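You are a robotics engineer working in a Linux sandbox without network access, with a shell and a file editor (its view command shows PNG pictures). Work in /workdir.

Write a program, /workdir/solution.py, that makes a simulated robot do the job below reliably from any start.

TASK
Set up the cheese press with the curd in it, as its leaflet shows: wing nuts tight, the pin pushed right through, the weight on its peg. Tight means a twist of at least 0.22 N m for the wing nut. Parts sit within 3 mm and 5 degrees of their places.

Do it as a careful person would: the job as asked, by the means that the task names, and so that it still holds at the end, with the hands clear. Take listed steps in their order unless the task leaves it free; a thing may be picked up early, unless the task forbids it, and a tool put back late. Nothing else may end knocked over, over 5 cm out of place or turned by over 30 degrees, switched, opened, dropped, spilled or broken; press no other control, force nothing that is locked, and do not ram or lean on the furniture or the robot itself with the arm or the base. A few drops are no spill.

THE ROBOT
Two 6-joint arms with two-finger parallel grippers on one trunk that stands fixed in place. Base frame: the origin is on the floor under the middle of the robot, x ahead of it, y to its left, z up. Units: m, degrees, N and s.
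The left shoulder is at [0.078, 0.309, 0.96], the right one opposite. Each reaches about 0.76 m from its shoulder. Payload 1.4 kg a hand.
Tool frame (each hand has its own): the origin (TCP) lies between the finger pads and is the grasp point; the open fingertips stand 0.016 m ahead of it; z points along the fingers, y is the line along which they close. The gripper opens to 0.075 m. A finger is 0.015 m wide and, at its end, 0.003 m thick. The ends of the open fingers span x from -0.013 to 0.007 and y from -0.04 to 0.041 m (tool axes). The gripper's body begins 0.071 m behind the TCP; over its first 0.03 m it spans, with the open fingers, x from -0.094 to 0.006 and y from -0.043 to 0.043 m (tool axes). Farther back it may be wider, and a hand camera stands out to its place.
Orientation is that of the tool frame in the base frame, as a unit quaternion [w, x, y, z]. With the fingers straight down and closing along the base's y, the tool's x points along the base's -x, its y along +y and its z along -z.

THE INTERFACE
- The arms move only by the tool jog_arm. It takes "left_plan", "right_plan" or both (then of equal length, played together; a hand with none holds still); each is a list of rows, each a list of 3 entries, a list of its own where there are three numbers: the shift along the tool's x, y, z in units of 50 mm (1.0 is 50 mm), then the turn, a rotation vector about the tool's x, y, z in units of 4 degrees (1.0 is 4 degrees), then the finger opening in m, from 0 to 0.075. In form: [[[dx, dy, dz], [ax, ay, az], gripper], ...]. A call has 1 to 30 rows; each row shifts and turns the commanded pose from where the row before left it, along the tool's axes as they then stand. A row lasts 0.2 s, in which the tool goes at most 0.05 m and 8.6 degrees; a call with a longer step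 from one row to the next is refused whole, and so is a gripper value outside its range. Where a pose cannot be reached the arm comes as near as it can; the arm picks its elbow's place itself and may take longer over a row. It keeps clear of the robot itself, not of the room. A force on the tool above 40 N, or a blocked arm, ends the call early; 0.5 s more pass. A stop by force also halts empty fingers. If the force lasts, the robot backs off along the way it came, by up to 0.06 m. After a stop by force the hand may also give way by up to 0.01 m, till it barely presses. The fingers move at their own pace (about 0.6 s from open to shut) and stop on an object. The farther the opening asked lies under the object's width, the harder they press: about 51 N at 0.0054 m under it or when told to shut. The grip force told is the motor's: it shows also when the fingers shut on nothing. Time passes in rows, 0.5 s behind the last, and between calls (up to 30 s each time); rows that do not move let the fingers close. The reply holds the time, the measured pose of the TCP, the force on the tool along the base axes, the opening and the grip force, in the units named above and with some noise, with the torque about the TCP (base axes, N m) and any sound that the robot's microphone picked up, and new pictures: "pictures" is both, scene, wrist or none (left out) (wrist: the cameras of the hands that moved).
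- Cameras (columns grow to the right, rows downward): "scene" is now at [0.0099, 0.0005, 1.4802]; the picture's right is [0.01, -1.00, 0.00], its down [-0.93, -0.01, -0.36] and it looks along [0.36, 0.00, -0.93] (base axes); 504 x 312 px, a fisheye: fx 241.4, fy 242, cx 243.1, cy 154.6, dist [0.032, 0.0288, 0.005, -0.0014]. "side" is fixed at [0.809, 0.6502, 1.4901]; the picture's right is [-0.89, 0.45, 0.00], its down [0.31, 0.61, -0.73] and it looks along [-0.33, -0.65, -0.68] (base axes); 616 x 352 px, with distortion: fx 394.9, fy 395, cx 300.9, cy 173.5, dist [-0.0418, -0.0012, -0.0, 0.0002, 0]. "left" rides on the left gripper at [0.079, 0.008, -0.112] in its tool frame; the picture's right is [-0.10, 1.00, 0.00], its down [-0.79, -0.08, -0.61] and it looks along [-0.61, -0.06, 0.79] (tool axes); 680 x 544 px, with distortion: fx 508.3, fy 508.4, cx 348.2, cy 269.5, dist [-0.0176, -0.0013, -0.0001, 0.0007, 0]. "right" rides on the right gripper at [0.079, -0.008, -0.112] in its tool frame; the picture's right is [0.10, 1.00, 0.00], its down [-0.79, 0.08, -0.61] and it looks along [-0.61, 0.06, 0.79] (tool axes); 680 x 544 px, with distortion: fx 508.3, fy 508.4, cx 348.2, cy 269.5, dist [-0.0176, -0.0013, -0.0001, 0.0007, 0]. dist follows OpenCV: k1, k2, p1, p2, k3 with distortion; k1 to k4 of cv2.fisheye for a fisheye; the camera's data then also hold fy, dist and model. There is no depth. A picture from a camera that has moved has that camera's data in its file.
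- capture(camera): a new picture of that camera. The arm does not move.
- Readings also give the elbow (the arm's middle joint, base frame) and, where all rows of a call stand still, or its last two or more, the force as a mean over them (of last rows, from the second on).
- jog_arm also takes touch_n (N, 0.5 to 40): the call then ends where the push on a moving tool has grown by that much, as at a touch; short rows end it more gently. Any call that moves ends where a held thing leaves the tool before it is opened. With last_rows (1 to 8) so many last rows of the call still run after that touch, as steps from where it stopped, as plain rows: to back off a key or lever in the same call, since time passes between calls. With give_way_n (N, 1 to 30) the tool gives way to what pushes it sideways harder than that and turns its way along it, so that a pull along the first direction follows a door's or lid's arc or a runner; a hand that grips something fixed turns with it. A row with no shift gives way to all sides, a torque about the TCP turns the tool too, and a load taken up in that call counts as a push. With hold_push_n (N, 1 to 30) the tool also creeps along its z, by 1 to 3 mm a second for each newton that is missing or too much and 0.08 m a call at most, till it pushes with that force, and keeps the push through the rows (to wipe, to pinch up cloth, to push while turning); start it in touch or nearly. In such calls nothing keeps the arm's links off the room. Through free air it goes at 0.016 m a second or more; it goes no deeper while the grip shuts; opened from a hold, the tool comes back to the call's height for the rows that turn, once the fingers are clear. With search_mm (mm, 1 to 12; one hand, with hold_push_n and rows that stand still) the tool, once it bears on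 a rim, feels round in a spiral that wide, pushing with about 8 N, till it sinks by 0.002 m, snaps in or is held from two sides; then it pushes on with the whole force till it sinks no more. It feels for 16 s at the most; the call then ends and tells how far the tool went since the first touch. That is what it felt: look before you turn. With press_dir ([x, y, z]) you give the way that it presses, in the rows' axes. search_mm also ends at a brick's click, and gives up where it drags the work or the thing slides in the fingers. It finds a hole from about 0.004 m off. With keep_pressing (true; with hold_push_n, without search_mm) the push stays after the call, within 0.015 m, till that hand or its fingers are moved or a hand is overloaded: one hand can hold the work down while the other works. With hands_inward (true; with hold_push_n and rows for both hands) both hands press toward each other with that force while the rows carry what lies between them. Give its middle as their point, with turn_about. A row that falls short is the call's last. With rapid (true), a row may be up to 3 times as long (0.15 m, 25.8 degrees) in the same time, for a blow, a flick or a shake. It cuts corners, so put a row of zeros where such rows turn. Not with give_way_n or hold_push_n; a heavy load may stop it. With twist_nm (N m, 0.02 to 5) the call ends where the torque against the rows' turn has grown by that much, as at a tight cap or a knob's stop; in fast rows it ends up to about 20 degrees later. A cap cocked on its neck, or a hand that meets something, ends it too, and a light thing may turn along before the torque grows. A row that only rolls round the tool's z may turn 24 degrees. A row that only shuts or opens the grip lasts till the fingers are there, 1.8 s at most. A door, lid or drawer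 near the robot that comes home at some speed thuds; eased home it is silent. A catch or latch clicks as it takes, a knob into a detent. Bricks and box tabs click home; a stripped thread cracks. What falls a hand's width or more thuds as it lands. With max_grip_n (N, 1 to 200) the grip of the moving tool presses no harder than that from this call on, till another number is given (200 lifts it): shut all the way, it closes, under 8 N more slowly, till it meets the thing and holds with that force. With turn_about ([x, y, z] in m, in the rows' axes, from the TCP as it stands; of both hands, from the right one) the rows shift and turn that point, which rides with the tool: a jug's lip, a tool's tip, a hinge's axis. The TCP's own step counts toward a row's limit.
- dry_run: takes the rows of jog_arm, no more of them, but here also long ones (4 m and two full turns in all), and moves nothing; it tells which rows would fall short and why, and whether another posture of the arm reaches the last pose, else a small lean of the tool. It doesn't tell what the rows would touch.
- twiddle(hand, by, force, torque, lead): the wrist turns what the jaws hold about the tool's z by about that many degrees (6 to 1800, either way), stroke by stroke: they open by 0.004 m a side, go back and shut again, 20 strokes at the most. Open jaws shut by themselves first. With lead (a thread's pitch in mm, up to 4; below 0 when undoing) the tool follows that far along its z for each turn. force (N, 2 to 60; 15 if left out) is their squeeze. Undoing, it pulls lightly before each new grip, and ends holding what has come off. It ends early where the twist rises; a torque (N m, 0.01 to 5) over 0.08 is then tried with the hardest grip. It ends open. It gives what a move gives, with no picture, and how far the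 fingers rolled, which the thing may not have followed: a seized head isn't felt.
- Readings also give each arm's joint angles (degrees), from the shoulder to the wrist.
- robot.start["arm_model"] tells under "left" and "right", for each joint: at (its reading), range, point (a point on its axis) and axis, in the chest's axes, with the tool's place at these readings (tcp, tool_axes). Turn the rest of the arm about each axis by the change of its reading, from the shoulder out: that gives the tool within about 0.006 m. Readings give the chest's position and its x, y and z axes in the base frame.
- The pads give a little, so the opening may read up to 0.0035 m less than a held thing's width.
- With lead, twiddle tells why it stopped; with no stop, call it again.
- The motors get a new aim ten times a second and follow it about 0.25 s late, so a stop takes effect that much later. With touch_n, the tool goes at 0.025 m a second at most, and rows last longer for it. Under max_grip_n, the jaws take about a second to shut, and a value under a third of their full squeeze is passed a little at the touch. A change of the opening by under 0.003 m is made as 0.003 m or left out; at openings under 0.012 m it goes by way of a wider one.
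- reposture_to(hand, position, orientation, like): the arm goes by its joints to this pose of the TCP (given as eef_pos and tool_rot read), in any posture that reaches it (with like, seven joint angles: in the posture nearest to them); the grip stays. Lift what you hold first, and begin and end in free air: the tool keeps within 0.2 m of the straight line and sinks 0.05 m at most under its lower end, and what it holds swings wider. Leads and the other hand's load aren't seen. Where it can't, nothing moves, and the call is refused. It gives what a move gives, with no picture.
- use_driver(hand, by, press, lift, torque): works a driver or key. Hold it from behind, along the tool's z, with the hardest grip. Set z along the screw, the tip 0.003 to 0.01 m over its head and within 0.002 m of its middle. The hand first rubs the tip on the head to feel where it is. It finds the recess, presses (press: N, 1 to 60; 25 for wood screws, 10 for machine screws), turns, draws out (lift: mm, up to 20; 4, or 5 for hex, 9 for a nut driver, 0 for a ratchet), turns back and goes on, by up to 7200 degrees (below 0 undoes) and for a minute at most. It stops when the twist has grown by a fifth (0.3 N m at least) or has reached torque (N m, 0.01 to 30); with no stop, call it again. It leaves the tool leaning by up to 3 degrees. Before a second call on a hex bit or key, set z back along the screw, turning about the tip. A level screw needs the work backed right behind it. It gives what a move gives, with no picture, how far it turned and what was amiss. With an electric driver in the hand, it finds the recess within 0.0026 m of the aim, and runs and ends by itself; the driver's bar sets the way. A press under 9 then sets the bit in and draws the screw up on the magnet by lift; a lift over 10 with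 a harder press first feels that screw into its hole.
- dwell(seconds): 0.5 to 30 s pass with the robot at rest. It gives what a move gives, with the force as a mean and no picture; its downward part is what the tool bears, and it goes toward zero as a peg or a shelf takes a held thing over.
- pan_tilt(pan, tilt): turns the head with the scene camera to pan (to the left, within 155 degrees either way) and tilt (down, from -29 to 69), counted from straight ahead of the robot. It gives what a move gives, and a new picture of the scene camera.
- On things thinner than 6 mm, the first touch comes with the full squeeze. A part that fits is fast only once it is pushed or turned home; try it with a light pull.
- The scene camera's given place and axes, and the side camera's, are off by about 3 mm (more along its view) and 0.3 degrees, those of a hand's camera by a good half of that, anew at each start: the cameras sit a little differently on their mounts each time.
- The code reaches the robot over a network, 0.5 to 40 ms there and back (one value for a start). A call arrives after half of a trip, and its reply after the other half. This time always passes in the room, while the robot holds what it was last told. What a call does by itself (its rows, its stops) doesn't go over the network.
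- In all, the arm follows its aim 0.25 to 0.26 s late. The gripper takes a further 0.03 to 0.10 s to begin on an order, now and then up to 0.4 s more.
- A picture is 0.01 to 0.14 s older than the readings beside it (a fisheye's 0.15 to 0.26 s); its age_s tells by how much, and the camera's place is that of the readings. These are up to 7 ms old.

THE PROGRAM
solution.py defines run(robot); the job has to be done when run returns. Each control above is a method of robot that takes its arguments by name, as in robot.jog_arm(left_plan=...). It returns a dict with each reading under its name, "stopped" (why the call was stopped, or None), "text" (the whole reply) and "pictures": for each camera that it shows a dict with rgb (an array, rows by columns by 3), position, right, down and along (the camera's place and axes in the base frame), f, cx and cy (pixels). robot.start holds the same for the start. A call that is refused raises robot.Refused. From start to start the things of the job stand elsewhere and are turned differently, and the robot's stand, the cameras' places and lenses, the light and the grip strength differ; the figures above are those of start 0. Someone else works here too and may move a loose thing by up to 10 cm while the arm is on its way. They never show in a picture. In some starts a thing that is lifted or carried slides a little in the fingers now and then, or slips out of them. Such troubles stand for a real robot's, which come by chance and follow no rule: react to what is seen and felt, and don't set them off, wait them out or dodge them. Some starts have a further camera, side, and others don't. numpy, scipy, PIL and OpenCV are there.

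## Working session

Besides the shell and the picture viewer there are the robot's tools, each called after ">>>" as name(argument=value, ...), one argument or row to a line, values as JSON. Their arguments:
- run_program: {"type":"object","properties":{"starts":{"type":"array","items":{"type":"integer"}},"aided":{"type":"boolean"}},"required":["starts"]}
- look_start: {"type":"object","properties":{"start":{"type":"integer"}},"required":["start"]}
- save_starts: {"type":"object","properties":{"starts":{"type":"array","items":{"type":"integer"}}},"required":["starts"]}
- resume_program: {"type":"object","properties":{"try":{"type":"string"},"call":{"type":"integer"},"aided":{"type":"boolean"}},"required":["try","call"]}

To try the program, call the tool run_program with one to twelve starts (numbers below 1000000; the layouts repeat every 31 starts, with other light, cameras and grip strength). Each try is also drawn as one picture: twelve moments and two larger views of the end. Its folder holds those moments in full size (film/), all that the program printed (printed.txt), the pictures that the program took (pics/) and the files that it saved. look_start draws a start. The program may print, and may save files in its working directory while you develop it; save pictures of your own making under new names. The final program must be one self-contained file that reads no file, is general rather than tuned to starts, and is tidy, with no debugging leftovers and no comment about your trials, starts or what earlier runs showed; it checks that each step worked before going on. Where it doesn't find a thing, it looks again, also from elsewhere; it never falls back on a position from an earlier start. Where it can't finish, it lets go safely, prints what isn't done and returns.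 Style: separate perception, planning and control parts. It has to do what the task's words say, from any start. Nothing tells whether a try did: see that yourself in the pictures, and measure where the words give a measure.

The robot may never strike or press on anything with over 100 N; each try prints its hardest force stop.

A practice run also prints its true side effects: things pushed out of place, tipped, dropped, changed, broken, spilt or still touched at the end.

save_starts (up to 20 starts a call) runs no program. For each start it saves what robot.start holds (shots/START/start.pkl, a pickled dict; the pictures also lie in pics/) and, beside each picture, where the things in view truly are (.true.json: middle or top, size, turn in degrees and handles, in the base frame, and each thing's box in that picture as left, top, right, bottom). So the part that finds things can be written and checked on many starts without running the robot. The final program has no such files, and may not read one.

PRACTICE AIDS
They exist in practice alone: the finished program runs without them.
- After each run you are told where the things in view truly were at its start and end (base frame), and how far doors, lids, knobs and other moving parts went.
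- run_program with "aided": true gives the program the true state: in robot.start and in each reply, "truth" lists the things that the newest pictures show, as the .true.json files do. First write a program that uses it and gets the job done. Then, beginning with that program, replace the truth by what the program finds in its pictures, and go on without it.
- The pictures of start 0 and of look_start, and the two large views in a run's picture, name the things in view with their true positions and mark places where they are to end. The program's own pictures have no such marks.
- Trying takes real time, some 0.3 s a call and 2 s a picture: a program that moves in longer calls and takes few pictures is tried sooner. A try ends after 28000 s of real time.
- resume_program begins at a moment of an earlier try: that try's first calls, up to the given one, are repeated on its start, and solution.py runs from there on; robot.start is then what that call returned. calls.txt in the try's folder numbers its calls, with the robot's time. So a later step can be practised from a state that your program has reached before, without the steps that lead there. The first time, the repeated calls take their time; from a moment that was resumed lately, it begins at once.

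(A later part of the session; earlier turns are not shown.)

```bash
cd /workdir && sed -n 1,400p src/52*
```

```text
class Pinch:
    """A way to take a part, in millimetres: where, along which line the fingers close, how wide it
    is there, and how far the fingertips pass that place. The hand may come from any side of that
    line, up to a lean from the part's z, or only at one pitch. A skewed pinch comes turned about the
    part's length, and rolls the part more or less straight."""

    def __init__(self, point, closing, width, bite, cost=0, margin=9, skew=0, exact=True, lean=180, pitch=None):
        self.point, self.width, self.cost, self.exact = np.array(point) * MM, width * MM, cost, exact
        self.opening = min(WIDE_OPEN, (width + 2 * margin) * MM)
        self.closing = unit(closing)
        first = unit(np.cross(closing, X if abs(closing[2]) else Z))
        ways = rotation(self.closing * np.arange(0, 360, 7.5)[:, None] * DEG) @ first
        ways, self.skew = ways[angle_between(ways, -Z) < (lean + 1) * DEG], abs(skew)
        axes = np.array([np.c_[np.cross(y, z), y, z] for y in both(self.closing) for z in ways])
        axes = axes[np.isclose(axes[:, 2, 0], -np.sin(pitch * DEG))] if pitch else axes
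        self.holds = pose_of(axes, self.point + axes[..., 2] * (bite * MM - FINGERTIP))
        self.takes = turn(X * skew * DEG, self.point) @ self.holds

    @functools.cache
    def clear_of(self, shape):
        """Which of the takes bring the open hand round the part without touching it."""
        probes = hand_probes(self.opening)
        gaps = [shape.distance(carry(self.takes, probes - Z * back)).min(axis=1) for back in np.linspace(0, BACK, 4)]
        return np.flatnonzero(np.min(gaps, axis=0) > 2 * MM)


def skewed(point, closing, width, bite, cost=3, margin=9, skews=(-38, -20, 20, 38)):
    return [Pinch(point, closing, width, bite, cost + abs(skew) / 10, margin, skew, False) for skew in skews]


def yawed(direction, degrees):
    return rotation(Z * degrees * DEG) @ direction


def peg_pinches(cost):
    return [Pinch((LEVER_PEG, 0, 31), yawed(X, yaw), 8, bite, cost + abs(yaw) / 40 + extra, exact=False, lean=lean)
            for yaw in (0, -30, 30, -60, 60, 90)
            for bite, extra, lean in ((6, 0, 90), (3, 0.5, 30), (0.5, 1, 60), (-1.5, 2, 45))]


def edge_pinches(x):
    """Skewed across a lever that lies on its side; the higher fingertip passes its edge by the overlap."""
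    return [Pinch((x, 0, 11), Z, 22, overlap + 13 * np.sin((abs(skew) - 32.5) * DEG),
                  9 - overlap + abs(skew) / 10 + abs(x) / 40, 3.5 + abs(skew) / 14, skew, False)
            for skew in (-36, -24, -13, 13, 24, 36) for overlap in (5.5, 2.7)]


PINCHES = {
    "base": [Pinch((0, 0, z), Y, 8, 13, z / 12, 12) for z in (60, 80, 95, 110)],
    "dish": [Pinch((0, 48.7, 13), Y, 3, 6, margin=6), Pinch((0, 48.5, 15), Y, 3, 4, 1.5, 7),
             *skewed((0, 48.7, 14), Y, 3, 5, 3, 8, (-15, -25, -35))],
    "mould": [Pinch((0, 0, 38), Y, 67, 10), Pinch((31.7, 0, 44), X, 4, 8, 4)],
    "curd": [Pinch((0, 0, 32), Y, 54, 5, cost, lean=45, pitch=pitch) for pitch, cost in ((30, 0), (45, 3), (15, 5))]
    + [Pinch((0, 0, z), Y, 54, 8, cost, exact=False) for z, cost in ((28, 0), (20, 4))],
    "follower": [Pinch((0, 0, 21), Y, 28, 6), Pinch((0, 0, 7), Y, 58, 4, 4, 7, exact=False)],
    "pillar": [Pinch((0, 0, 72), Y, 26, 9), Pinch((0, 0, 55), Y, 26, 8, 1, 6), Pinch((0, 0, 82), Y, 26, 5, 2, 6)],
    "bridge": [Pinch((x, 0, 10), Y, 38, 6, abs(x + 5) / 30) for x in (-45, -5, 25, -70, 65)]
    + [Pinch((PIVOT[0], 0, 48), Y, 31, 10, 1), Pinch((10, 0, 8), Z, 16, 8, 2, exact=False)]
    + [Pinch((PIVOT[0], y, 48), X, 22, 8, 2) for y in both(11.5)],
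    "nut": [Pinch((0, 0, 7), yawed(Y, yaw), 17, 4.5, abs(yaw) / 20) for yaw in (0, -25, 25)]
    + [Pinch((0, 0, 13), X, 37, 5, 4, exact=False), Pinch((0, 0, 5.5), Z, 11, 3.5, 3, 6, exact=False),
       *[Pinch((x, 0, 8), Y, 17, 3, 2.5 + abs(x), 5, exact=not x) for x in (0, 3)],
       Pinch((16, 0, 14), Y, 3.4, 3, 5, 6, exact=False)],
    "plunger": [Pinch((0, 0, 51), Y, 22, 6.5), Pinch((0, 0, 51), Y, 22, 4.5, 1.5, 5),
                Pinch((0, 0, 28), Y, 14, 4, 3, 6, exact=False)],
    "lever": [Pinch((x, 0, 13), Y, 14, 8, abs(x - 10) / 40) for x in (-30, 10, 50, 80)]
    + [Pinch((x, 0, 11), Z, 22, 4.5, 2 + abs(x) / 40, exact=False) for x in (0, -40, 40, -90, 75)]
    + [Pinch((x, 0, 13), Y, 14, 8, 4, exact=False) for x in (-70, -100)]
    + [Pinch((x, 0, 20), Y, 14, 4, 4 + abs(x) / 100, 6, exact=False) for x in (-100, -60, 0, 70)]
    + peg_pinches(4)
    + [Pinch((LEVER_PEG, 0, 32), yawed(X, yaw), 8, 2.5, 5, 6, exact=False, lean=90) for yaw in range(-30, 31, 15)]
    + [pinch for x in (0, -80, 75) for pinch in skewed((x, 0, 14), Y, 14, 5, 3 + abs(x) / 40) + edge_pinches(x)],
    "pin": [Pinch((0, 0, 12), Y, 16, 5.5), Pinch((0, 0, 12), X, 18.6, 5.5, 0.5), Pinch((0, 0, 12), X, 18.6, 4, 2, 5),
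            Pinch((0, 0, -9.5), Z, 55, 3, 4, 7, exact=False)]
    + [Pinch((0, 0, z), X, 6, bite, 7 - bite, 7, exact=False) for z, bite in ((-14, 4), (-29, 4), (-32, 2))],
    "weight": [Pinch((0, 0, 16), Y, 44, 9), Pinch((0, 0, 16), Y, 44, 8, 1.5, 5)],
}
NUT_PINCHES = [Pinch((0, 0, 7), Y, 17, 4.5), Pinch((0, 0, 13), X, 37, 5, 1), Pinch((0, 0, 8.5), Y, 17, 3, 2),
               *[Pinch((0, 0, 7), yawed(Y, yaw), 17, 4.5, 3) for yaw in both(25)]]
RAKE = Pinch((0, 0, 0), Y, 0, 0, margin=1)
CURD_TOUCH = Pinch((0, 0, 40), Y, 0, -6, margin=7, lean=30)
LEVELLING_PINCHES = peg_pinches(0) + [Pinch((x, 0, 13), Y, 14, 7, 1.5) for x in (55, 78)]
SQUEEZE = {"base": 20, "mould": 13, "curd": 4.8, "lever": 40, "pin": 18, "weight": 45}
BURDEN = {"weight": 3.2, "curd": 0.9, "dish": 1, "bridge": 1, "mould": 0.6, "lever": 0.5}
STAGE_RESTS = {"pillar": [-Z, X], "plunger": [X - 0.08 * Z]}
EARLY_STAGE_RESTS = {"lever": [-Z, Y, -Y], "nut": [-Z, Y]}
ON_EDGE = {"nut": [shift(Z * 4 * MM) @ turn(X * 35 * DEG, -Y * 8.45 * MM)],
           "lever": [turn(X * side * 18 * DEG, -Y * side * 7 * MM) for side in (1, -1)]}
BACK = 0.045
FIRM_TWIST = 0.27
LAST_TURN = PITCH * MM
PIN_PUSH = 2.6
AT_LEVER, IN_LEVER, IN_SPAN, IN_CHEEK, THROUGH = np.array([29.5, 25, 20, 12.5, 1.5]) * MM
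STANDING = spread_of([6, 6, 0.3], [0.25, 0.25, 4])
SEATED = spread_of([0.9, 0.9, 0.3], [0.15, 0.15, 0.35])
ON_THREAD = spread_of([0.3, 0.3, 1], [0.5, 0.5, 12])
IN_FORK = spread_of([2, 1, 0.15], [0.3, 0.05, 1])
ROLLED = spread_of([1.6, 0.7, 1.6], [0.6, 1.5, 0.6])
PINNED = spread_of([0.3, 0.6, 0.3], [0.5, 0.8, 1.5])


class Seat:
    """Where a part belongs on another, in millimetres.

    The part comes from the way and is this deep in its fit when it sits; one stroke takes it in by its
    entry. A snug fit is felt for with a push, in newtons. The foci are what has to meet the fit, and the
    slack tells how little it matters if they are off. A drop is a height from which the part may be let go.
    Left to itself, the part makes the turn of its tipping, and may stick at any of the lifts. With a cant,
    it comes in rolled about its length, one edge first.
    """

    def __init__(self, kind, host, place, depth, entry=0.7, push=0, foci=((0, 0, 0),), way=Z, drops=(0,), slack=1,
                 spread=SEATED, tipping=np.eye(4), lifts=(0,), cant=0):
        self.kind, self.host, self.way, self.depth, self.entry = kind, host, way, depth * MM, entry * MM
        self.push, self.slack, self.spread, self.tipping, self.cant = push, slack, spread, tipping, cant
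        self.pose = pose_of(rotation(align(Z, way)), np.array(place) * MM)
        self.foci, self.drops = np.array(foci) * MM, np.array(drops) * MM
        self.turns = symmetries("dish" if kind in ROUND + ("nut", "pin") else kind)
        self.guesses = shift(np.outer(lifts, way) * MM) @ tipping @ self.pose
        if len(lifts) > 1:
            self.guesses = (self.guesses[:, None] @ self.turns[:24 // len(symmetries(kind))]).reshape(-1, 4, 4)
        self.thing, self.tried = None, False

    def lift(self):
        """How far the part in this seat still has to go."""
        return (self.thing.local() - self.pose)[:3, 3] @ self.way


def seats():
    """The leaflet's steps in their order."""
    bridge, nut, lever = BRIDGE_TOP - 16, BRIDGE_TOP + THREAD, np.subtract(PIVOT, LEVER_HOLE)
    return [Seat("dish", "base", (PRESS_AXIS, 0, DECK), 7, 7.5),
            Seat("mould", "dish", (0, 0, 4), 4, 4.5),
            Seat("curd", "mould", (0, 0, 3), 49, 27, drops=(22, 26, 30), spread=spread_of([2, 2, 0.5], 0.5)),
            Seat("follower", "mould", (0, 0, 43), 9, 9.5),
            *[Seat("pillar", "base", (x, 0, DECK), ROD_TOP - DECK, push=2.5) for x in RODS],
            Seat("bridge", "base", (PRESS_AXIS, 0, bridge), ROD_TOP - bridge, push=2.5,
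                 foci=grid(both(ROD_SPAN), [0], [0])),
            *[Seat("nut", "base", (x, 0, nut), ROD_TOP - nut, push=2.5, spread=ON_THREAD, lifts=-np.arange(THREAD + 1))
              for x in RODS],
            Seat("plunger", "bridge", (0, 0, -19), 35, push=2.5),
            Seat("lever", "bridge", (lever[0], 0, lever[1]), 22, 4, 1, foci=[(LEVER_HOLE[0], 0, 0)], slack=(1.5, 1, 1),
                 spread=IN_FORK, tipping=turn(Y * 2.75 * DEG, (0.009, 0, 0.039)), cant=9 * DEG),
            Seat("pin", "bridge", (PIVOT[0], -15.5, PIVOT[1]), 37, 7, foci=[(0, 0, -37)], way=-Y,
                 spread=spread_of([0.3, 1.5, 0.3], [0.5, 15, 0.5]), lifts=np.arange(0, 34, 1.5)),
            Seat("weight", "lever", (LEVER_PEG, 0, 22), 16, push=1.5)]


def seat_of(kind):
    return next(seat for seat in seats() if seat.kind == kind)


def tool_costs(space, stations, gap):
    """How awkward each run of tool poses is; infinite where it is out of reach or blocked.

    The first two poses of a run are checked for room, with the fingers this far apart. The hand's body sways
    more than the fingertips do, and needs more of it.
    """
    costs = np.full(stations.shape[:-3], np.inf)
    index = np.nonzero(stations[..., 0, 2, 2] < 0.15)
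    joints = space.chain.solve(stations[index])
    spare = space.chain.spare(joints).min(axis=1)
    radius = norm((stations[index][:, 0, :3, 3] - space.chain.foot)[:, :2])
    keep = (spare > 3 * DEG) & (radius > 0.2) & (np.abs(joints[:, 0, 0]) < 85 * DEG)
    index, joints, spare = tuple(i[keep] for i in index), joints[keep], spare[keep]
    probes = hand_probes(gap)
    shares = np.interp(probes[:, 2], [-0.06, -0.01], [0.4, 1])
    room = space.room(joints[:, 0], probes, shares)
    room[room > GRAZE] = np.minimum(room[room > GRAZE], space.room(joints[room > GRAZE, 1], probes, shares))
    tilt = angle_between(stations[index][:, 0, :3, 2], -Z)
    costs[index] = (np.interp(spare / DEG, [3, 10, 25], [4, 1, 0]) + (tilt / (50 * DEG)) ** 2
                    + np.interp(joints[..., 2].min(axis=1) / DEG, [27, 40, 52], [4, 2, 0])
                    + ((joints[:, 0, 4] - 90 * DEG) / (45 * DEG)) ** 2 + (joints[:, 0, 5] / (140 * DEG)) ** 2
                    + np.interp(room, [GRAZE, 0.003, 0.007, 0.015], [20, 5, 2, 0], left=np.inf))
    return costs


def pick_costs(space, poses, takes, opening):
    """A table by take and by pose of the part; a take like one that has failed costs more."""
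    tools = poses @ takes[:, None]
    costs = tool_costs(space, np.stack([tools, tools @ shift(-Z * BACK), shift(Z * BACK) @ tools], axis=2), opening)
    for failed in space.scene.failed_takes:
        costs += 3 * (norm((tools - failed)[..., :3, 3]) < 0.015) * (norm(norm((tools - failed)[..., :3, :3])) < 0.5)
    return costs


def place_costs(space, goals, holds, width, stroke):
    """A table by hold and by goal; the part comes in over the stroke."""
    tools = goals @ holds[:, None]
    stations = np.stack([tools, shift(stroke) @ tools, tools @ shift(-Z * 0.035)], axis=2)
    return tool_costs(space, stations, min(WIDE_OPEN, width + 0.01))


class Goal:
    """The poses in which a part may be put down, what each costs, and the stroke that leads there."""

    def __init__(self, poses, stroke, costs=0, exact=False):
        self.poses, self.stroke, self.costs, self.exact = poses, stroke, costs, exact

    def table(self, space, holds, width):
        return place_costs(space, self.poses, holds, width, self.stroke) + self.costs


def takes_round(scene, postures, part, pinches, hands=HANDS):
    """The takes with which a hand gets round a part of the press, the best first."""
    takes, turns = [], symmetries(part.kind)
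    for hand, pinch in itertools.product(hands, pinches):
        space, tools = Space(scene, hand, postures, [part], scene.press()), pinch.takes[pinch.clear_of(part.shape)]
        costs = pick_costs(space, part.pose() @ turns, tools, pinch.opening)
        takes += [Take(pinch.cost + costs[row, column], hand, pinch, tools[row], turns[column])
                  for row, column in np.argwhere(costs < np.inf)]
    return sorted(takes, key=lambda take: take.cost)


def squeezing(lift):
    """The pinch with one finger on the pin's head and one behind the fork, clear of where the tip comes out."""
    width = 49 + lift / MM
    return Pinch((PIVOT[0], 15.5 - width / 2, PIVOT[1]), Y, width, -4.5, margin=7, skew=4, lean=60)


class Levelling:
    """The takes with which a hand can hold the lever while the other one pushes the pin."""

    def __init__(self, scene, postures, hand):
        lever, = scene.all("lever")
        self.chain, self.pusher = (scene.limbs[side].chain for side in (hand, other_than(hand)))
        self.takes = takes_round(scene, postures, lever, LEVELLING_PINCHES, [hand])
        self.joints = self.chain.solve(lever.pose() @ np.reshape([take.take for take in self.takes], (-1, 4, 4)))

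    def table(self, pushing):
        """Costs by posture of the arm that pushes and by take."""
        apart = self.pusher.apart(pushing, self.chain, self.joints)
        return [take.cost for take in self.takes] + np.interp(apart, [0.035, 0.045, 0.08], [100, 4, 0])

    def best(self, pushing):
        if not self.takes:
            raise Trouble("no hand can hold the lever")
        return self.takes[np.argmin(self.table(pushing[None])[0])]


class PinGoal(Goal):
    """There has to be room to twist the pin, and for the other hand to hold the lever."""

    def __init__(self, *args, **options):
        super().__init__(*args, **options)
        self.levellings = {}

    def table(self, space, holds, width):
        costs, helper = super().table(space, holds, width), other_than(space.limb.hand)
        costs = np.max([np.roll(costs, turns, axis=1) for turns in (-1, 0, 1)], axis=0)
        if helper not in self.levellings:
            self.levellings[helper] = Levelling(space.scene, space.postures, helper)
        rows, columns = np.nonzero(costs < np.inf)
        pushing = space.chain.solve(shift(self.stroke / 2) @ self.poses[columns] @ holds[rows])
        costs[rows, columns] += self.levellings[helper].table(pushing).min(axis=1, initial=100) / 2
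        return costs


def goal_of(seat, host_pose):
    way = spin(host_pose, seat.way)
    poses = shift(way * seat.drops[:, None])[:, None] @ host_pose @ seat.pose @ seat.turns
    stroke, costs = way * (seat.depth + 0.015 - seat.drops[0]), np.repeat(seat.drops / 0.008, len(seat.turns))
    return (PinGoal if seat.kind == "pin" else Goal)(poses.reshape(-1, 4, 4), stroke, costs, exact=True)


class Docking:
    """A held part on its way into its seat; its lift is how far it still has to go."""

    def __init__(self, space, thing, host, seat, width):
        self.thing, self.host, self.seat, self.trim = thing, host, seat, np.zeros(3)
        goal = goal_of(seat, host.pose())
        costs = goal.table(space, inverse(thing.local())[None], width)[0]
        if thing is seat.thing:
            costs += 100 * norm(rotation_vector(goal.poses @ inverse(thing.pose(space.postures))))
        if costs.min() == np.inf:
            raise Trouble(f"the {thing.kind} does not reach its place as it is held")
        drop, turned = divmod(np.argmin(costs), len(seat.turns))
        self.home, self.drop, self.eyes = seat.pose @ seat.turns[turned], seat.drops[drop], [thing.parent]
        upright = shift(self.way() * seat.depth) @ host.pose() @ self.home
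        canted = upright @ turn(np.outer(both(seat.cant), X)) @ inverse(thing.local())
        self.cant = both(seat.cant)[np.argmax(space.chain.spare(space.chain.solve(canted)))]

    def way(self):
        """The direction out of the seat."""
        return spin(self.host.pose(), self.seat.way)

    def pose(self, lift):
        roll = self.cant * np.clip(2 * lift / self.seat.depth - 0.6, 0, 1)
        return self.host.pose() @ shift(self.seat.way * lift) @ self.home @ turn(X * roll)

    def low_side(self):
        """The direction to the lower edge of a canted part."""
        return -np.sign(self.cant) * self.host.pose()[:3, 1]

    def tool(self, lift):
        return self.pose(lift) @ inverse(self.thing.local())

    def offsets(self, postures):
        """How far each focus is from its place: along the way, and to the side."""
        pose = inverse(self.host.pose()) @ self.thing.pose(postures)
        offsets = carry(pose, self.seat.foci) - carry(self.home, self.seat.foci)
        lifts = offsets @ self.seat.way
        return lifts, offsets - np.outer(lifts, self.seat.way)

    def errors(self, postures):
        """The part's lift, how far it is off to the side, and its tilt."""
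        lifts, aside = self.offsets(postures)
        tilt = angle_between(self.thing.pose(postures)[:3, 2], self.pose(0)[:3, 2])
        return lifts.mean(), norm(aside / self.seat.slack).max(), tilt

    def leeway(self, lift, least):
        """How far off to the side the part may be seen; deep in a snug fit it is in line even so."""
        snug = self.seat.push and self.seat.kind != "lever"
        return max(least, min(self.seat.depth - lift, 0.007)) if snug else least

    def missed(self, postures, rng):
        """The part has not gone in: the next stroke is aimed against the miss, and a little elsewhere."""
        miss = self.offsets(postures)[1].mean(axis=0).clip(-2 * MM, 2 * MM)
        scatter = np.cross(self.seat.way, rng.normal(0, 0.3 * MM, 3))
        self.trim = self.trim / 2 + spin(self.host.pose(), scatter - miss / 3)

    def settle(self, postures):
        """Once let go, the part stays about where it was held, but straight; all but the pin sink onto their seats."""
        lifts, aside = self.offsets(postures)
        off = self.seat.way * lifts.mean() if self.seat.kind == "pin" else np.clip(aside.mean(axis=0) / 2, -MM, MM)
        self.thing.assume(self.seat.tipping @ shift(off) @ self.home, self.seat.spread, self.host,
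                          self.seat.foci.mean(axis=0))

    def sights(self, others):
        """Places just off the part and off the others, where they are about to meet; of a bare rod also its foot."""
        def skin(bodies):
            return np.vstack([carry(pose, shape.skin[:, 0] + 0.003 * shape.skin[:, 1]) for shape, pose in bodies])

        part, press = [(self.thing.shape, self.pose(self.seat.depth))], [(t.shape, t.pose()) for t in others]
        found, foci = [], carry(self.pose(self.seat.depth), self.seat.foci)
        for points, facing in ((skin(part), press), (skin(press), part)):
            gaps = np.min([shape.distance(carry(inverse(pose), points)) for shape, pose in facing], axis=0)
            found.append(points[np.argsort(gaps + 0.3 * norm(points[:, None] - foci).min(axis=1))[:80:2]])
        if self.seat.kind == "pillar":
            found.append(carry(self.pose(0.003), grid(*[np.linspace(-0.03, 0.03, 6)] * 2, [0])))
        return np.vstack(found)


class Take:
    """A hand's pinch on a part: the tool's pose in the part's axes, and the part's turn that the pinch counts from."""

    def __init__(self, cost, hand=None, pinch=None, tool=np.eye(4), turned=np.eye(4)):
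        self.cost, self.hand, self.pinch, self.take, self.turned = cost, hand, pinch, turned @ tool, turned

    def attach(self, thing, tool, gap):
        """The fingers have shut on the part: they centre it, turn it to their pads, and squash the curd."""
        pose, pinch = inverse(tool) @ thing.pose() @ self.turned, self.pinch
        closing = spin(pose, pinch.closing)
        roll = align(closing, Y * np.sign(closing[1])) * (0.7 if pinch.skew else 1)
        pose = turn(roll, carry(pose, pinch.point)) @ pose
        pose = shift(-Y * carry(pose, pinch.point)[1]) @ pose
        droop = max(5 if pinch.width < 0.005 else 1.5, 1.5 + pinch.skew / 3)
        thing.assume(pose, spread_of([2.5, 1, 2.5], [droop, 5, 2]), self.hand, inverse(pose)[:3, 3])
        thing.shape = squashed_curd(gap) if thing.kind == "curd" else thing.shape


class Mover:
    """Chooses the hand and the pinch that bring a part to a goal, by way of the table if need be."""

    def __init__(self, scene, postures, thing):
        self.scene, self.postures, self.thing, self.kind = scene, postures, thing, thing.kind
        self.turns, self.placings = symmetries(thing.kind), {}

    def placing(self, hand, pinch, goal, rows):
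        """For these holds of a pinch, the cost of the best way to the goal."""
        costs = self.placings.setdefault((hand, pinch, goal), np.full(len(pinch.holds), np.nan))
        new = rows[np.isnan(costs[rows])]
        if len(new):
            space = Space(self.scene, hand, self.postures, [self.thing], self.scene.press())
            costs[new] = goal.table(space, pinch.holds[new], pinch.width).min(axis=1)
        return pinch.cost + costs[rows]

    def takes(self, poses, goal):
        """For each pose of the part, the best take that brings it to the goal."""
        best, turned = [Take(np.inf)] * len(poses), (poses[:, None] @ self.turns).reshape(-1, 4, 4)
        for pinch, hand in itertools.product(PINCHES[self.kind], HANDS):
            if pinch.cost >= max(take.cost for take in best) or goal.exact and not pinch.exact:
                continue
            rows = pinch.clear_of(SHAPES[self.kind])
            if goal.exact:
                rows = rows[self.placing(hand, pinch, goal, rows) < np.inf]
            space = Space(self.scene, hand, self.postures, [self.thing], self.scene.things)
            costs = pick_costs(space, turned, pinch.takes[rows], pinch.opening)
            rows, costs = (table[costs.min(axis=1) < np.inf] for table in (rows, costs))
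            costs = (costs + self.placing(hand, pinch, goal, rows)[:, None]).reshape(-1, len(poses), len(self.turns))
            for i in np.flatnonzero(costs.min(axis=(0, 2), initial=np.inf) < [take.cost for take in best]):
                row, column = divmod(np.argmin(costs[:, i]), len(self.turns))
                best[i] = Take(costs[:, i].min(), hand, pinch, pinch.takes[rows[row]], self.turns[column])
        return best

    def lies_free(self, space, pose, ground, ease):
        """Whether the part has a free and level place; with an ease under 1 it may be tight, or jut over an edge."""
        scene, points = self.scene, carry(pose, SHAPES[self.kind].sparse)
```

```bash
cd /workdir && sed -n 400,660p src/52*; cat src/90*
```

```text
        scene, points = self.scene, carry(pose, SHAPES[self.kind].sparse)
        rim, foot = ((outline[:, None, :2] + grid(*[both(0.012)] * 2)).reshape(-1, 2)
                     for outline in (points, ease * points + (1 - ease) * points.mean(axis=0)))
        return (min(foot[:, 0].min() - scene.table.near, scene.table.left - foot[:, 1].max()) > 0.03
                and scene.ground(foot).min() == scene.ground(rim).max() == ground
                and space.distance(np.maximum(points, [-1, -1, TABLE_TOP + 0.03])).min() > 0.029 * ease)

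    def places(self, count):
        """Places that a hand near the part reaches; the other hand reaches many of them too."""
        scene, feet = self.scene, np.array([self.scene.limbs[hand].chain.foot for hand in HANDS])
        cells = scene.cells(0.006)
        radii, heights = norm(cells - feet[:, None, :2]), scene.ground(cells)
        near = (np.equal(HANDS, self.thing.parent) if self.thing.parent in HANDS
                else norm((feet - self.thing.middle())[:, :2]) < 0.76)
        odds = ((radii.min(axis=0) > 0.27) & (radii.min(axis=0) < 0.58) & np.any(radii[near] < 0.66, axis=0)
                & (heights < TABLE_TOP + 0.02)) * np.where(radii.max(axis=0) < 0.64, 5, 1)
        return scene.rng.choice(np.c_[cells, heights], count, p=odds / odds.sum())

    def stages(self, count, downs=None):
        """Poses in which the part may be put down, and what it costs that some of them are tight."""
        rests = [resting(self.kind, down) for down in downs or STAGE_RESTS.get(self.kind, RESTS[self.kind][:1])]
        space = Space(self.scene, "left", self.postures, [self.thing, *self.scene.all("board")])
        rng, poses, eases = self.scene.rng, [], []
        for place in self.places(4000):
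            pose = shift(place) @ turn(Z * rng.uniform(0, 2 * np.pi)) @ rests[rng.integers(len(rests))]
            free = functools.partial(self.lies_free, space, pose, place[2])
            ease = max(itertools.takewhile(free, (0.45, 0.7, 1)), default=0)
            if ease == 1 or ease and eases.count(ease) < count / 2:
                poses.append(pose)
                eases.append(ease)
            if eases.count(1) == count:
                break
        if not poses:
            raise Trouble(f"there is no room to put the {self.kind} down")
        return np.array(poses), 16 * (1 - np.array(eases, float))

    def staging(self, onward=None):
        """The goal of putting the part down: anywhere, or where it can be taken on to a further goal.

        Some parts may also be let go on an edge, from where they drop upright.
        """
        if onward and not onward.exact:
            poses, costs = self.stages(60, EARLY_STAGE_RESTS.get(self.kind))
        else:
            poses, costs = self.stages(400 if onward and self.kind not in ROUND else 60)
        costs += [take.cost + 3 for take in self.takes(poses, onward)] if onward else 0
        count, turns = (45, self.turns[::2]) if self.kind in ROUND else (150, self.turns)
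        best = np.argsort(costs)[:count]
        poses, costs = (poses[best, None] @ turns).reshape(-1, 4, 4), np.repeat(costs[best], len(turns))
        upright, leans = poses[:, 2, 2] > 0.9, ON_EDGE.get(self.kind, [])
        return Goal(np.vstack([poses] + [poses[upright] @ lean for lean in leans]), Z * 0.03,
                    np.r_[costs, np.tile(costs[upright] + 3, len(leans))])

    def as_held(self):
        """The goal of lowering the part to the table without turning it upright."""
        poses, costs = self.stages(200, [-self.thing.pose(self.postures)[2, :3]])
        return Goal(poses, Z * 0.03, costs)

    def plan(self, goal):
        """The first take, and the goal to which it goes: the given one, or a stage on the way there."""
        plans = []
        for good_enough in (11, 40, np.inf):
            with contextlib.suppress(Trouble):
                goal = self.staging(goal) if plans else goal
                plans.append((self.takes(self.thing.pose()[None], goal)[0], goal))
            if min(take.cost for take, _ in plans) < good_enough:
                break
        return min(plans, key=lambda plan: plan[0].cost)


class Raking:
    """Shut fingers press on the far edge of a part that lies far off, and draw it nearer."""

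    AXES = tool_axes(0, np.arange(20, 70, 5)[:, None] * DEG) @ rotation(Z * np.arange(-90, 91, 30)[:, None] * DEG)
    TIP = np.array([0.002, 0, FINGERTIP])
    HOVER, PULLS = 0.008, np.arange(0.02, 0.085, 0.01)

    def __init__(self, scene, postures, thing):
        self.hand = min(HANDS, key=lambda hand: norm(scene.limbs[hand].chain.foot - thing.middle()))
        self.thing, self.foot = thing, scene.limbs[self.hand].chain.foot
        self.space = Space(scene, self.hand, postures, [], scene.things)
        self.others = Space(scene, self.hand, postures, [thing], scene.things)
        self.points = carry(thing.pose(), thing.shape.points)

    def inward(self, point):
        return (self.foot - point) * [1, 1, 0]

    def better_than(self, take):
        """Whether the part is far off, and hard to take or has got away from the fingers there."""
        middle, reach = self.thing.middle(), self.thing.shape.reach + 0.02
        failures = sum(norm(tool[:3, 3] - middle) < reach for tool in self.space.scene.failed_takes)
        return take.cost + 25 * failures > np.interp(norm(self.inward(middle)), [0.5, 0.67], [140, 70], left=np.inf)

    def edges(self):
        """Places just behind the part's upper far edge, spread along its length."""
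        spans = np.ptp(self.thing.shape.bounds, axis=0)
        length = spin(self.thing.pose(), np.diag(spans)[np.argmax(spans)])
        for place in self.points.mean(axis=0) + np.outer([-0.35, 0, 0.35], length):
            inward = unit(self.inward(place))
            aside = np.abs((self.points - place) @ np.cross(Z, inward))
            section = self.points[aside < aside.min() + 0.004]
            yield section[np.argmax(section @ (Z - 0.4 * inward))] - 0.003 * inward

    def free_pull(self, edge):
        """The longest pull at an edge that leaves room for a finger in front of the part, and shoves nothing."""
        pulls = np.outer(self.PULLS, unit(self.inward(edge)))
        ahead = np.r_[edge[:2], self.points[:, 2].min() + 0.005] + pulls + 0.035 * unit(pulls)
        return [0 * X, *pulls[np.logical_and.accumulate(self.others.distance(ahead) > 0)]][-1]

    def best(self):
        """The take that leaves the fingers just above the part and the pull from there, or None."""
        best, least = None, np.inf
        for edge in self.edges():
            if (pull := self.free_pull(edge)).any():
                axes = rotation(align(X, -unit(pull))) @ self.AXES.reshape(-1, 3, 3)
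                tools = pose_of(axes, edge + Z * self.HOVER - axes @ self.TIP)
                runs = [np.stack([tools, other, shift(-0.2 * pull) @ tools], axis=1)
                        for other in (tools @ shift(-Z * BACK), shift(pull) @ tools)]
                costs = tool_costs(self.space, np.array(runs), RAKE.opening).max(axis=0)
                if (cost := costs.min() + 100 * norm(self.inward(edge)) - 700 * norm(pull)) < least:
                    take = Take(cost, self.hand, RAKE, inverse(self.thing.pose()) @ tools[np.argmin(costs)])
                    best, least = (take, pull), cost
        return best


def thread_left(nut):
    return nut.local()[2, 3] - BRIDGE_TOP * MM


def by_tips(take):
    """Whether a nut is taken by the tips of its wings."""
    return take.pinch.width > 0.03


class Turning:
    """Strokes that screw a nut down, from what each hold costs at each yaw of the nut on the base."""

    STEP, STEPS = 10 * DEG, 36

    def __init__(self, scene, postures, seat):
        down = scene.all("base")[0].pose() @ seat.pose @ shift(-Z * THREAD * MM)
        poses, self.takes = down @ turn(-Z * self.STEP * np.arange(self.STEPS)[:, None]), []
        for hand, pinch in itertools.product(HANDS, NUT_PINCHES):
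            holds = pinch.holds[(pinch.holds[:, 2, 2] < -0.45) & (pinch.holds[:, :3, 1] @ pinch.closing > 0)]
            tools = poses @ holds[:, None]
            costs = tool_costs(Space(scene, hand, postures, [seat.thing], scene.press()),
                               np.stack([tools, tools @ shift(-Z * (BACK + 0.015))], axis=2), pinch.opening)
            self.takes += [Take(row + pinch.cost, hand, pinch, hold) for row, hold in zip(costs, holds)]

    def take(self, nut):
        """The take that begins the next stroke, and the angle from there to the stroke's end.

        The tips of the wings will do while the nut runs freely, but they slip from the fingers as it gets tight.
        """
        options = []
        for take, flip in itertools.product(self.takes, symmetries("nut")):
            first, past = divmod(-np.arctan2(*(nut.local() @ flip)[1::-1, 0]), self.STEP)
            worst = np.maximum.accumulate(np.roll(take.cost, -int(first))[:self.STEPS // 2 + 2])[2:]
            worst = worst + 300 * (by_tips(take) and thread_left(nut) < LAST_TURN)
            angles = self.STEP * (2 + np.arange(len(worst))) - past
            costs = (worst + 8) / angles
            options.append((Take(costs.min(), take.hand, take.pinch, take.take, flip), angles[np.argmin(costs)]))
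        take, angle = min(options, key=lambda option: option[0].cost)
        if take.cost == np.inf:
            raise Trouble("no hand can turn the nut")
        return take, angle


def levelled(pose):
    """The nearest pose that stands flat on the table."""
    return pose_of(rotation(Z * np.arctan2(pose[1, 0], pose[0, 0])), [*pose[:2, 3], TABLE_TOP])


def rod_tops(base):
    return carry(base, np.array([(x, 0, ROD_TOP) for x in RODS]) * MM)


class Drag:
    """Pulls at a rod that bring the base to where the hands can work on it."""

    GYRATION = 0.13
    PIN_AND_PEG = np.array([(-71, -60, 0), (129, 0, 0)]) * MM

    def __init__(self, scene, base):
        self.scene, self.base = scene, base
        rim = base.shape.edges[:, 0]
        self.rim = thinned(rim[np.isclose(rim[:, 2], 4 * MM)], 0.015) + Z * 0.002
        self.arms = np.array([limb.chain.foot[:2] for limb in scene.limbs.values()])

    def costs(self, poses):
        """How poorly the base stands at each pose: rods, pin or peg far from their arms, a foot at the table's edge,
        or small parts so near that the press would be in the way of taking them."""
        rods = norm(rod_tops(poses)[..., None, :2] - self.arms).min(axis=-1)
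        pin, peg = np.moveaxis(carry(poses, self.PIN_AND_PEG)[..., :2], -2, 0)
        pusher = (pin[..., 1] < peg[..., 1]).astype(int)
        beyond = [*rods.T - 0.42, np.abs(norm(pin - self.arms[pusher]) - 0.425) - 0.12,
                  norm(peg - self.arms[1 - pusher]) - 0.65]
        beyond += [0.8 * (0.07 - self.base.shape.solids[0].distance(carry(inverse(poses), thing.middle())))
                   for thing in self.scene.loose() if thing.kind in ("nut", "plunger", "pin", "weight")]
        return (np.sum(np.maximum(beyond, 0) ** 2, axis=0) / 0.03 ** 2
                + (np.maximum(0.008 - self.footing(poses), 0) / 0.002) ** 2)

    def footing(self, poses):
        """How far the nearest foot is from the table's edge."""
        return carry(poses, FEET * MM)[..., 0].min(axis=-1) - self.scene.table.near

    def gaps(self, poses, things):
        points = carry(poses, self.rim)
        gaps = [t.shape.distance(carry(inverse(t.pose()), points + Z * up)) for t in things for up in (0, 0.014)]
        return np.min(gaps + [self.scene.room_distance(points + Z * 0.03)], axis=(0, -1))

    def pulls(self, pose, things):
        """For both rods and many directions: rod, shift and the base's pose after each step of the pull."""
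        rods, angles = grid(np.array(RODS) * MM, np.arange(0, 360, 12) * DEG).T
        ways, poses = np.c_[np.cos(angles), np.sin(angles), 0 * rods], np.tile(pose, (len(rods), 1, 1))
        least, step, found = np.clip(self.gaps(pose, things) - 0.5 * MM, -0.003, 0.012), 0.01, []
        for count in range(1, 25):
            arms = np.cross(Z, poses[:, :3, 0] * rods[:, None])
            swing = np.sum(arms * ways, axis=1) * step / (self.GYRATION ** 2 + rods ** 2)
            poses = shift(ways * step - arms * swing[:, None]) @ turn(Z * swing[:, None], poses[:, :3, 3]) @ poses
            free = ((self.gaps(poses, things) > (least if count > 1 else least - 0.002))
                    & (self.footing(poses) > min(0.014, self.footing(pose))))
            rods, ways, poses = rods[free], ways[free], poses[free]
            found += [(rod, way * step * count, after) for rod, way, after in zip(rods, ways, poses) if count > 1]
            if not free.any():
                break
        return found

    def grasp(self, postures, rod, way, after):
        """The best take of a rod for a pull."""
        best, about, first = Take(np.inf), shift(X * rod) @ symmetries("dish"), self.base.pose()
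        turns = np.outer([0, 0.4, 0.8, 1.2], rotation_vector(after @ inverse(first)))
        swings = turn(turns, carry(first, X * rod)) @ first
        for hand, pinch in itertools.product(HANDS, PINCHES["base"]):
            space = Space(self.scene, hand, postures, [], [self.base])
            costs = pinch.cost + pick_costs(space, first @ about, pinch.takes, pinch.opening)
            rows, columns = np.nonzero(costs < min(best.cost, 30))
            takes, later = about[columns] @ pinch.takes[rows], []
            for share, swung in ((0.5, swings[:3]), (1, swings[2:])):
                space = Space(self.scene, hand, postures, [self.base], [self.base])
                space.bodies += [(self.base.shape, shift(way * share) @ pose, space.nearer) for pose in swung]
                later.append(pick_costs(space, (shift(way * share) @ first)[None], takes, pinch.opening)[:, 0])
            costs = costs[rows, columns] + np.maximum(*later)
            if costs.size and costs.min() < best.cost:
                best = Take(costs.min(), hand, pinch, takes[np.argmin(costs)])
        return best

    def plan(self, things):
        """Pulls worth making, the best first, looking one pull ahead."""
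        now, pulls = self.costs(self.base.pose()), self.pulls(self.base.pose(), things)
        if now < 1 or not pulls:
            return []
        costs = self.costs(np.array([after for *_, after in pulls])) + [3 * norm(way) for _, way, _ in pulls]
        if costs.min() > 1.5:
            for i in {*np.argsort(costs)[:6], *self.scene.rng.permutation(len(pulls))[:14]}:
                ahead = [after for *_, after in self.pulls(pulls[i][2], things)] + [pulls[i][2]]
                costs[i] = min(costs[i], self.costs(np.array(ahead)).min() + 1 + 0.02 * costs[i])
        return [pulls[i] for i in np.argsort(costs)[:30] if costs[i] < now - 0.5]


# ======================================================================================
# The job
# ======================================================================================

class Job:
    """The leaflet's steps, each checked and tried again if it goes wrong."""

    TRIES = 5
    HEAD_TURNS = ((0, 62), (8, 55), (-8, 68))

    def __init__(self, robot):
        self.hands, self.seats = Hands(robot), seats()
        self.rig, self.scene = self.hands.rig, self.hands.scene
        self.done = self.mishaps = 0

    def steps(self):
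        """Pairs of a step's name and of what does it."""
        means = {"curd": ("laying in", self.lay_in), "nut": ("tightening", self.tighten),
                 "pin": ("pushing through", self.push_through), "weight": ("hanging", self.hang)}
        steps = [("finding the parts", self.survey), ("clearing the base", self.clear_base),
                 ("bringing the base within reach", self.bring_base)]
        for seat in self.seats:
            doing, step = means.get(seat.kind, ("fitting", self.install))
            steps.append((f"{doing} the {seat.kind}", functools.partial(step, seat)))
        return steps + [("taking the hands clear", self.hands.park)]

    def attempt(self, name, step):
        for _ in range(self.TRIES):
            try:
                step()
                return True
            except (Trouble, ValueError) as trouble:
                print(f"While {name}: {trouble}.")
                self.mishaps += 1
                self.recover()
        return False

    def recover(self):
        """Empties and parks the hands, and finds the press again."""
        for _ in range(3):
            try:
                self.hands.disengage()
                if self.done:
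                    self.find_base()
                for hand, arm in self.hands.arms.items():
                    if self.scene.held(hand):
                        self.hands.unload(arm)
                return self.hands.park()
            except (Trouble, ValueError) as trouble:
                print(f"While clearing up: {trouble}.")

    # ---- Finding things ----

    def survey(self):
        hands, scene = self.hands, self.scene
        scene.unseen_height = 0.16
        hands.park()
        head_view = self.rig.look_from_head(*self.HEAD_TURNS[self.mishaps % 3])
        scene.learn_table(head_view)
        scene.learn_things(head_view, hands.look_round(8))
        if not scene.all("base"):
            raise Trouble("the base is not to be seen")
        scene.unseen_height = 0
        for thing in scene.things:
            thing.recentre()

    def review(self):
        """Looks over the whole table again, for what has been missed, moved or dropped."""
        self.hands.park()
        self.scene.unseen_height = 0.12
        try:
            views = self.hands.look_round(7)
        finally:
            self.scene.unseen_height = 0
        self.scene.review(views)

    def find(self, kind, place):
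        """The loose part of a kind that lies nearest to a place, seen from close by."""
        for _ in range(3):
            loose = [thing for thing in self.scene.loose() if thing.kind == kind]
            for thing in sorted(loose, key=lambda thing: norm(thing.middle() - place)):
                if self.hands.inspect(thing, 0.04) or self.hands.inspect(thing, 0.14):
                    return thing
                self.scene.things.remove(thing)
            self.review()
        raise Trouble(f"the {kind} is not to be seen")

    def find_base(self):
        base, = self.scene.all("base")
        if not any(self.hands.inspect(base, radius) for radius in (0.06, 0.15, 0.15)):
            raise Trouble("the base is not to be seen")

    # ---- The steps ----

    def clear_base(self):
        """Puts aside what lies on the base."""
        for kind, place in [(thing.kind, thing.middle()) for thing in self.scene.on_base()]:
            thing = self.find(kind, place)
            mover = Mover(self.scene, self.hands.parked(), thing)
            stage = mover.staging()
            take, = mover.takes(thing.pose()[None], stage)
            if take.hand and thing in self.scene.on_base():
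                if not self.hands.pick(thing, take):
                    raise Trouble(f"the {kind} has been moved")
                self.hands.put_down(self.hands.arms[take.hand], stage)

    def bring_base(self):
        base, = self.scene.all("base")
        drag = Drag(self.scene, base)
        for _ in range(12):
            for rod, way, after in drag.plan(self.scene.loose()):
                take = drag.grasp(self.hands.parked(), rod, way, after)
                if take.hand:
                    break
            else:
                return
            self.hands.drag(base, take, way, after)
            self.hands.park()
            self.find_base()

    def fetch(self, seat):
        """Takes a part in a way in which it reaches its seat; tells the arm that holds it."""
        hands, scene = self.hands, self.scene
        host = scene.all(seat.host)[0]
        place = carry(host.pose(), seat.pose[:3, 3])
        for _ in range(6):
            thing = self.find(seat.kind, place)
            take, goal = Mover(scene, hands.parked(), thing).plan(goal_of(seat, host.pose()))
            raking = Raking(scene, hands.parked(), thing)
            if raking.better_than(take) and (stroke := raking.best()):
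                hands.rake(thing, *stroke)
            elif not take.hand:
                raise Trouble(f"no hand can take the {seat.kind}")
            elif hands.pick(thing, take):
                if goal.exact:
                    return hands.arms[take.hand]
                hands.put_down(hands.arms[take.hand], goal)
            place = thing.middle()
        raise Trouble(f"the {seat.kind} cannot be brought to its place")

    def install(self, seat):
        """Brings a part into its seat, unless an earlier try has left it there."""
        hands, (base,) = self.hands, self.scene.all("base")
        base.assume(levelled(base.pose()), STANDING)
        if seat.tried and hands.examine(seat):
            return
        arm = self.fetch(seat)
        hands.present(arm, seat)
        (hands.insert_pin if seat.kind == "pin" else hands.insert)(arm)
        hands.leave(arm)

    def lay_in(self, seat):
        """The curd may hop aside as it lands, and is then nudged to the middle of the mould."""
        self.install(seat)
        seat.thing.assume(seat.pose, spread_of([3, 3, 0.1], 0.1), seat.thing.parent)
        hands, take = self.hands, self.take_round(seat.thing, [CURD_TOUCH])
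        hands.park(hands.arms[other_than(take.hand)])
        for allowed in np.linspace(2, 2.8, 6) * MM:
            ways = hands.peer(hands.arms[take.hand], seat.thing)
            if norm(ways).max() < allowed:
                return
            hands.nudge(seat.thing, take, ways.mean(axis=0))

    def tighten(self, seat):
        """Screws a nut down, and tries the other one again, under which the bridge may have settled."""
        self.install(seat)
        for rod in [other for other in reversed(self.seats) if other.kind == "nut" and other.thing]:
            turning = Turning(self.scene, self.hands.parked(), rod)
            if not any(self.hands.screw(rod.thing, *turning.take(rod.thing)) for _ in range(100)):
                raise Trouble("a nut does not get tight")

    def checks(self, seat):
        """Fits a part, and then yields it each time that it has been looked at again."""
        if not seat.tried:
            self.install(seat)
        for _ in range(5):
            self.install(seat)
            yield seat.thing
        raise Trouble(f"the {seat.kind} does not get right to its place")

    def take_round(self, part, pinches):
        for take in takes_round(self.scene, self.hands.parked(), part, pinches):
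            self.scene.failed_takes.append(part.pose() @ take.take)
            return take
        raise Trouble(f"no hand gets round the {part.kind}")

    def push_through(self, seat):
        for pin in self.checks(seat):
            if seat.lift() < THROUGH:
                return
            if seat.lift() < IN_SPAN:
                self.hands.squeeze_pin(seat, self.take_round(pin.parent, [squeezing(seat.lift())]))
                continue
            mover = Mover(self.scene, self.hands.parked(), pin)
            take, = mover.takes(pin.pose()[None], goal_of(seat, pin.parent.pose()))
            if take.hand:
                self.hands.resume_pin(seat, take)

    def hang(self, seat):
        """The lever has play in its fork, so it is swung to the middle by its weight."""
        for weight in self.checks(seat):
            base = self.scene.all("base")[0].pose()
            aside = carry(inverse(base), weight.middle())[1]
            if abs(aside) < 0.0025:
                return
            self.hands.swing_lever(weight, self.take_round(weight, PINCHES["weight"]), -aside * base[:3, 1])


def run(robot):
    job = Job(robot)
    steps = job.steps()
    while job.done < len(steps) and job.attempt(*steps[job.done]):
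        job.done += 1
    if job.done < len(steps):
        print("Not done: " + ", ".join(name for name, _ in steps[job.done:]) + ".")
    else:
        print("The press is set up.")
```

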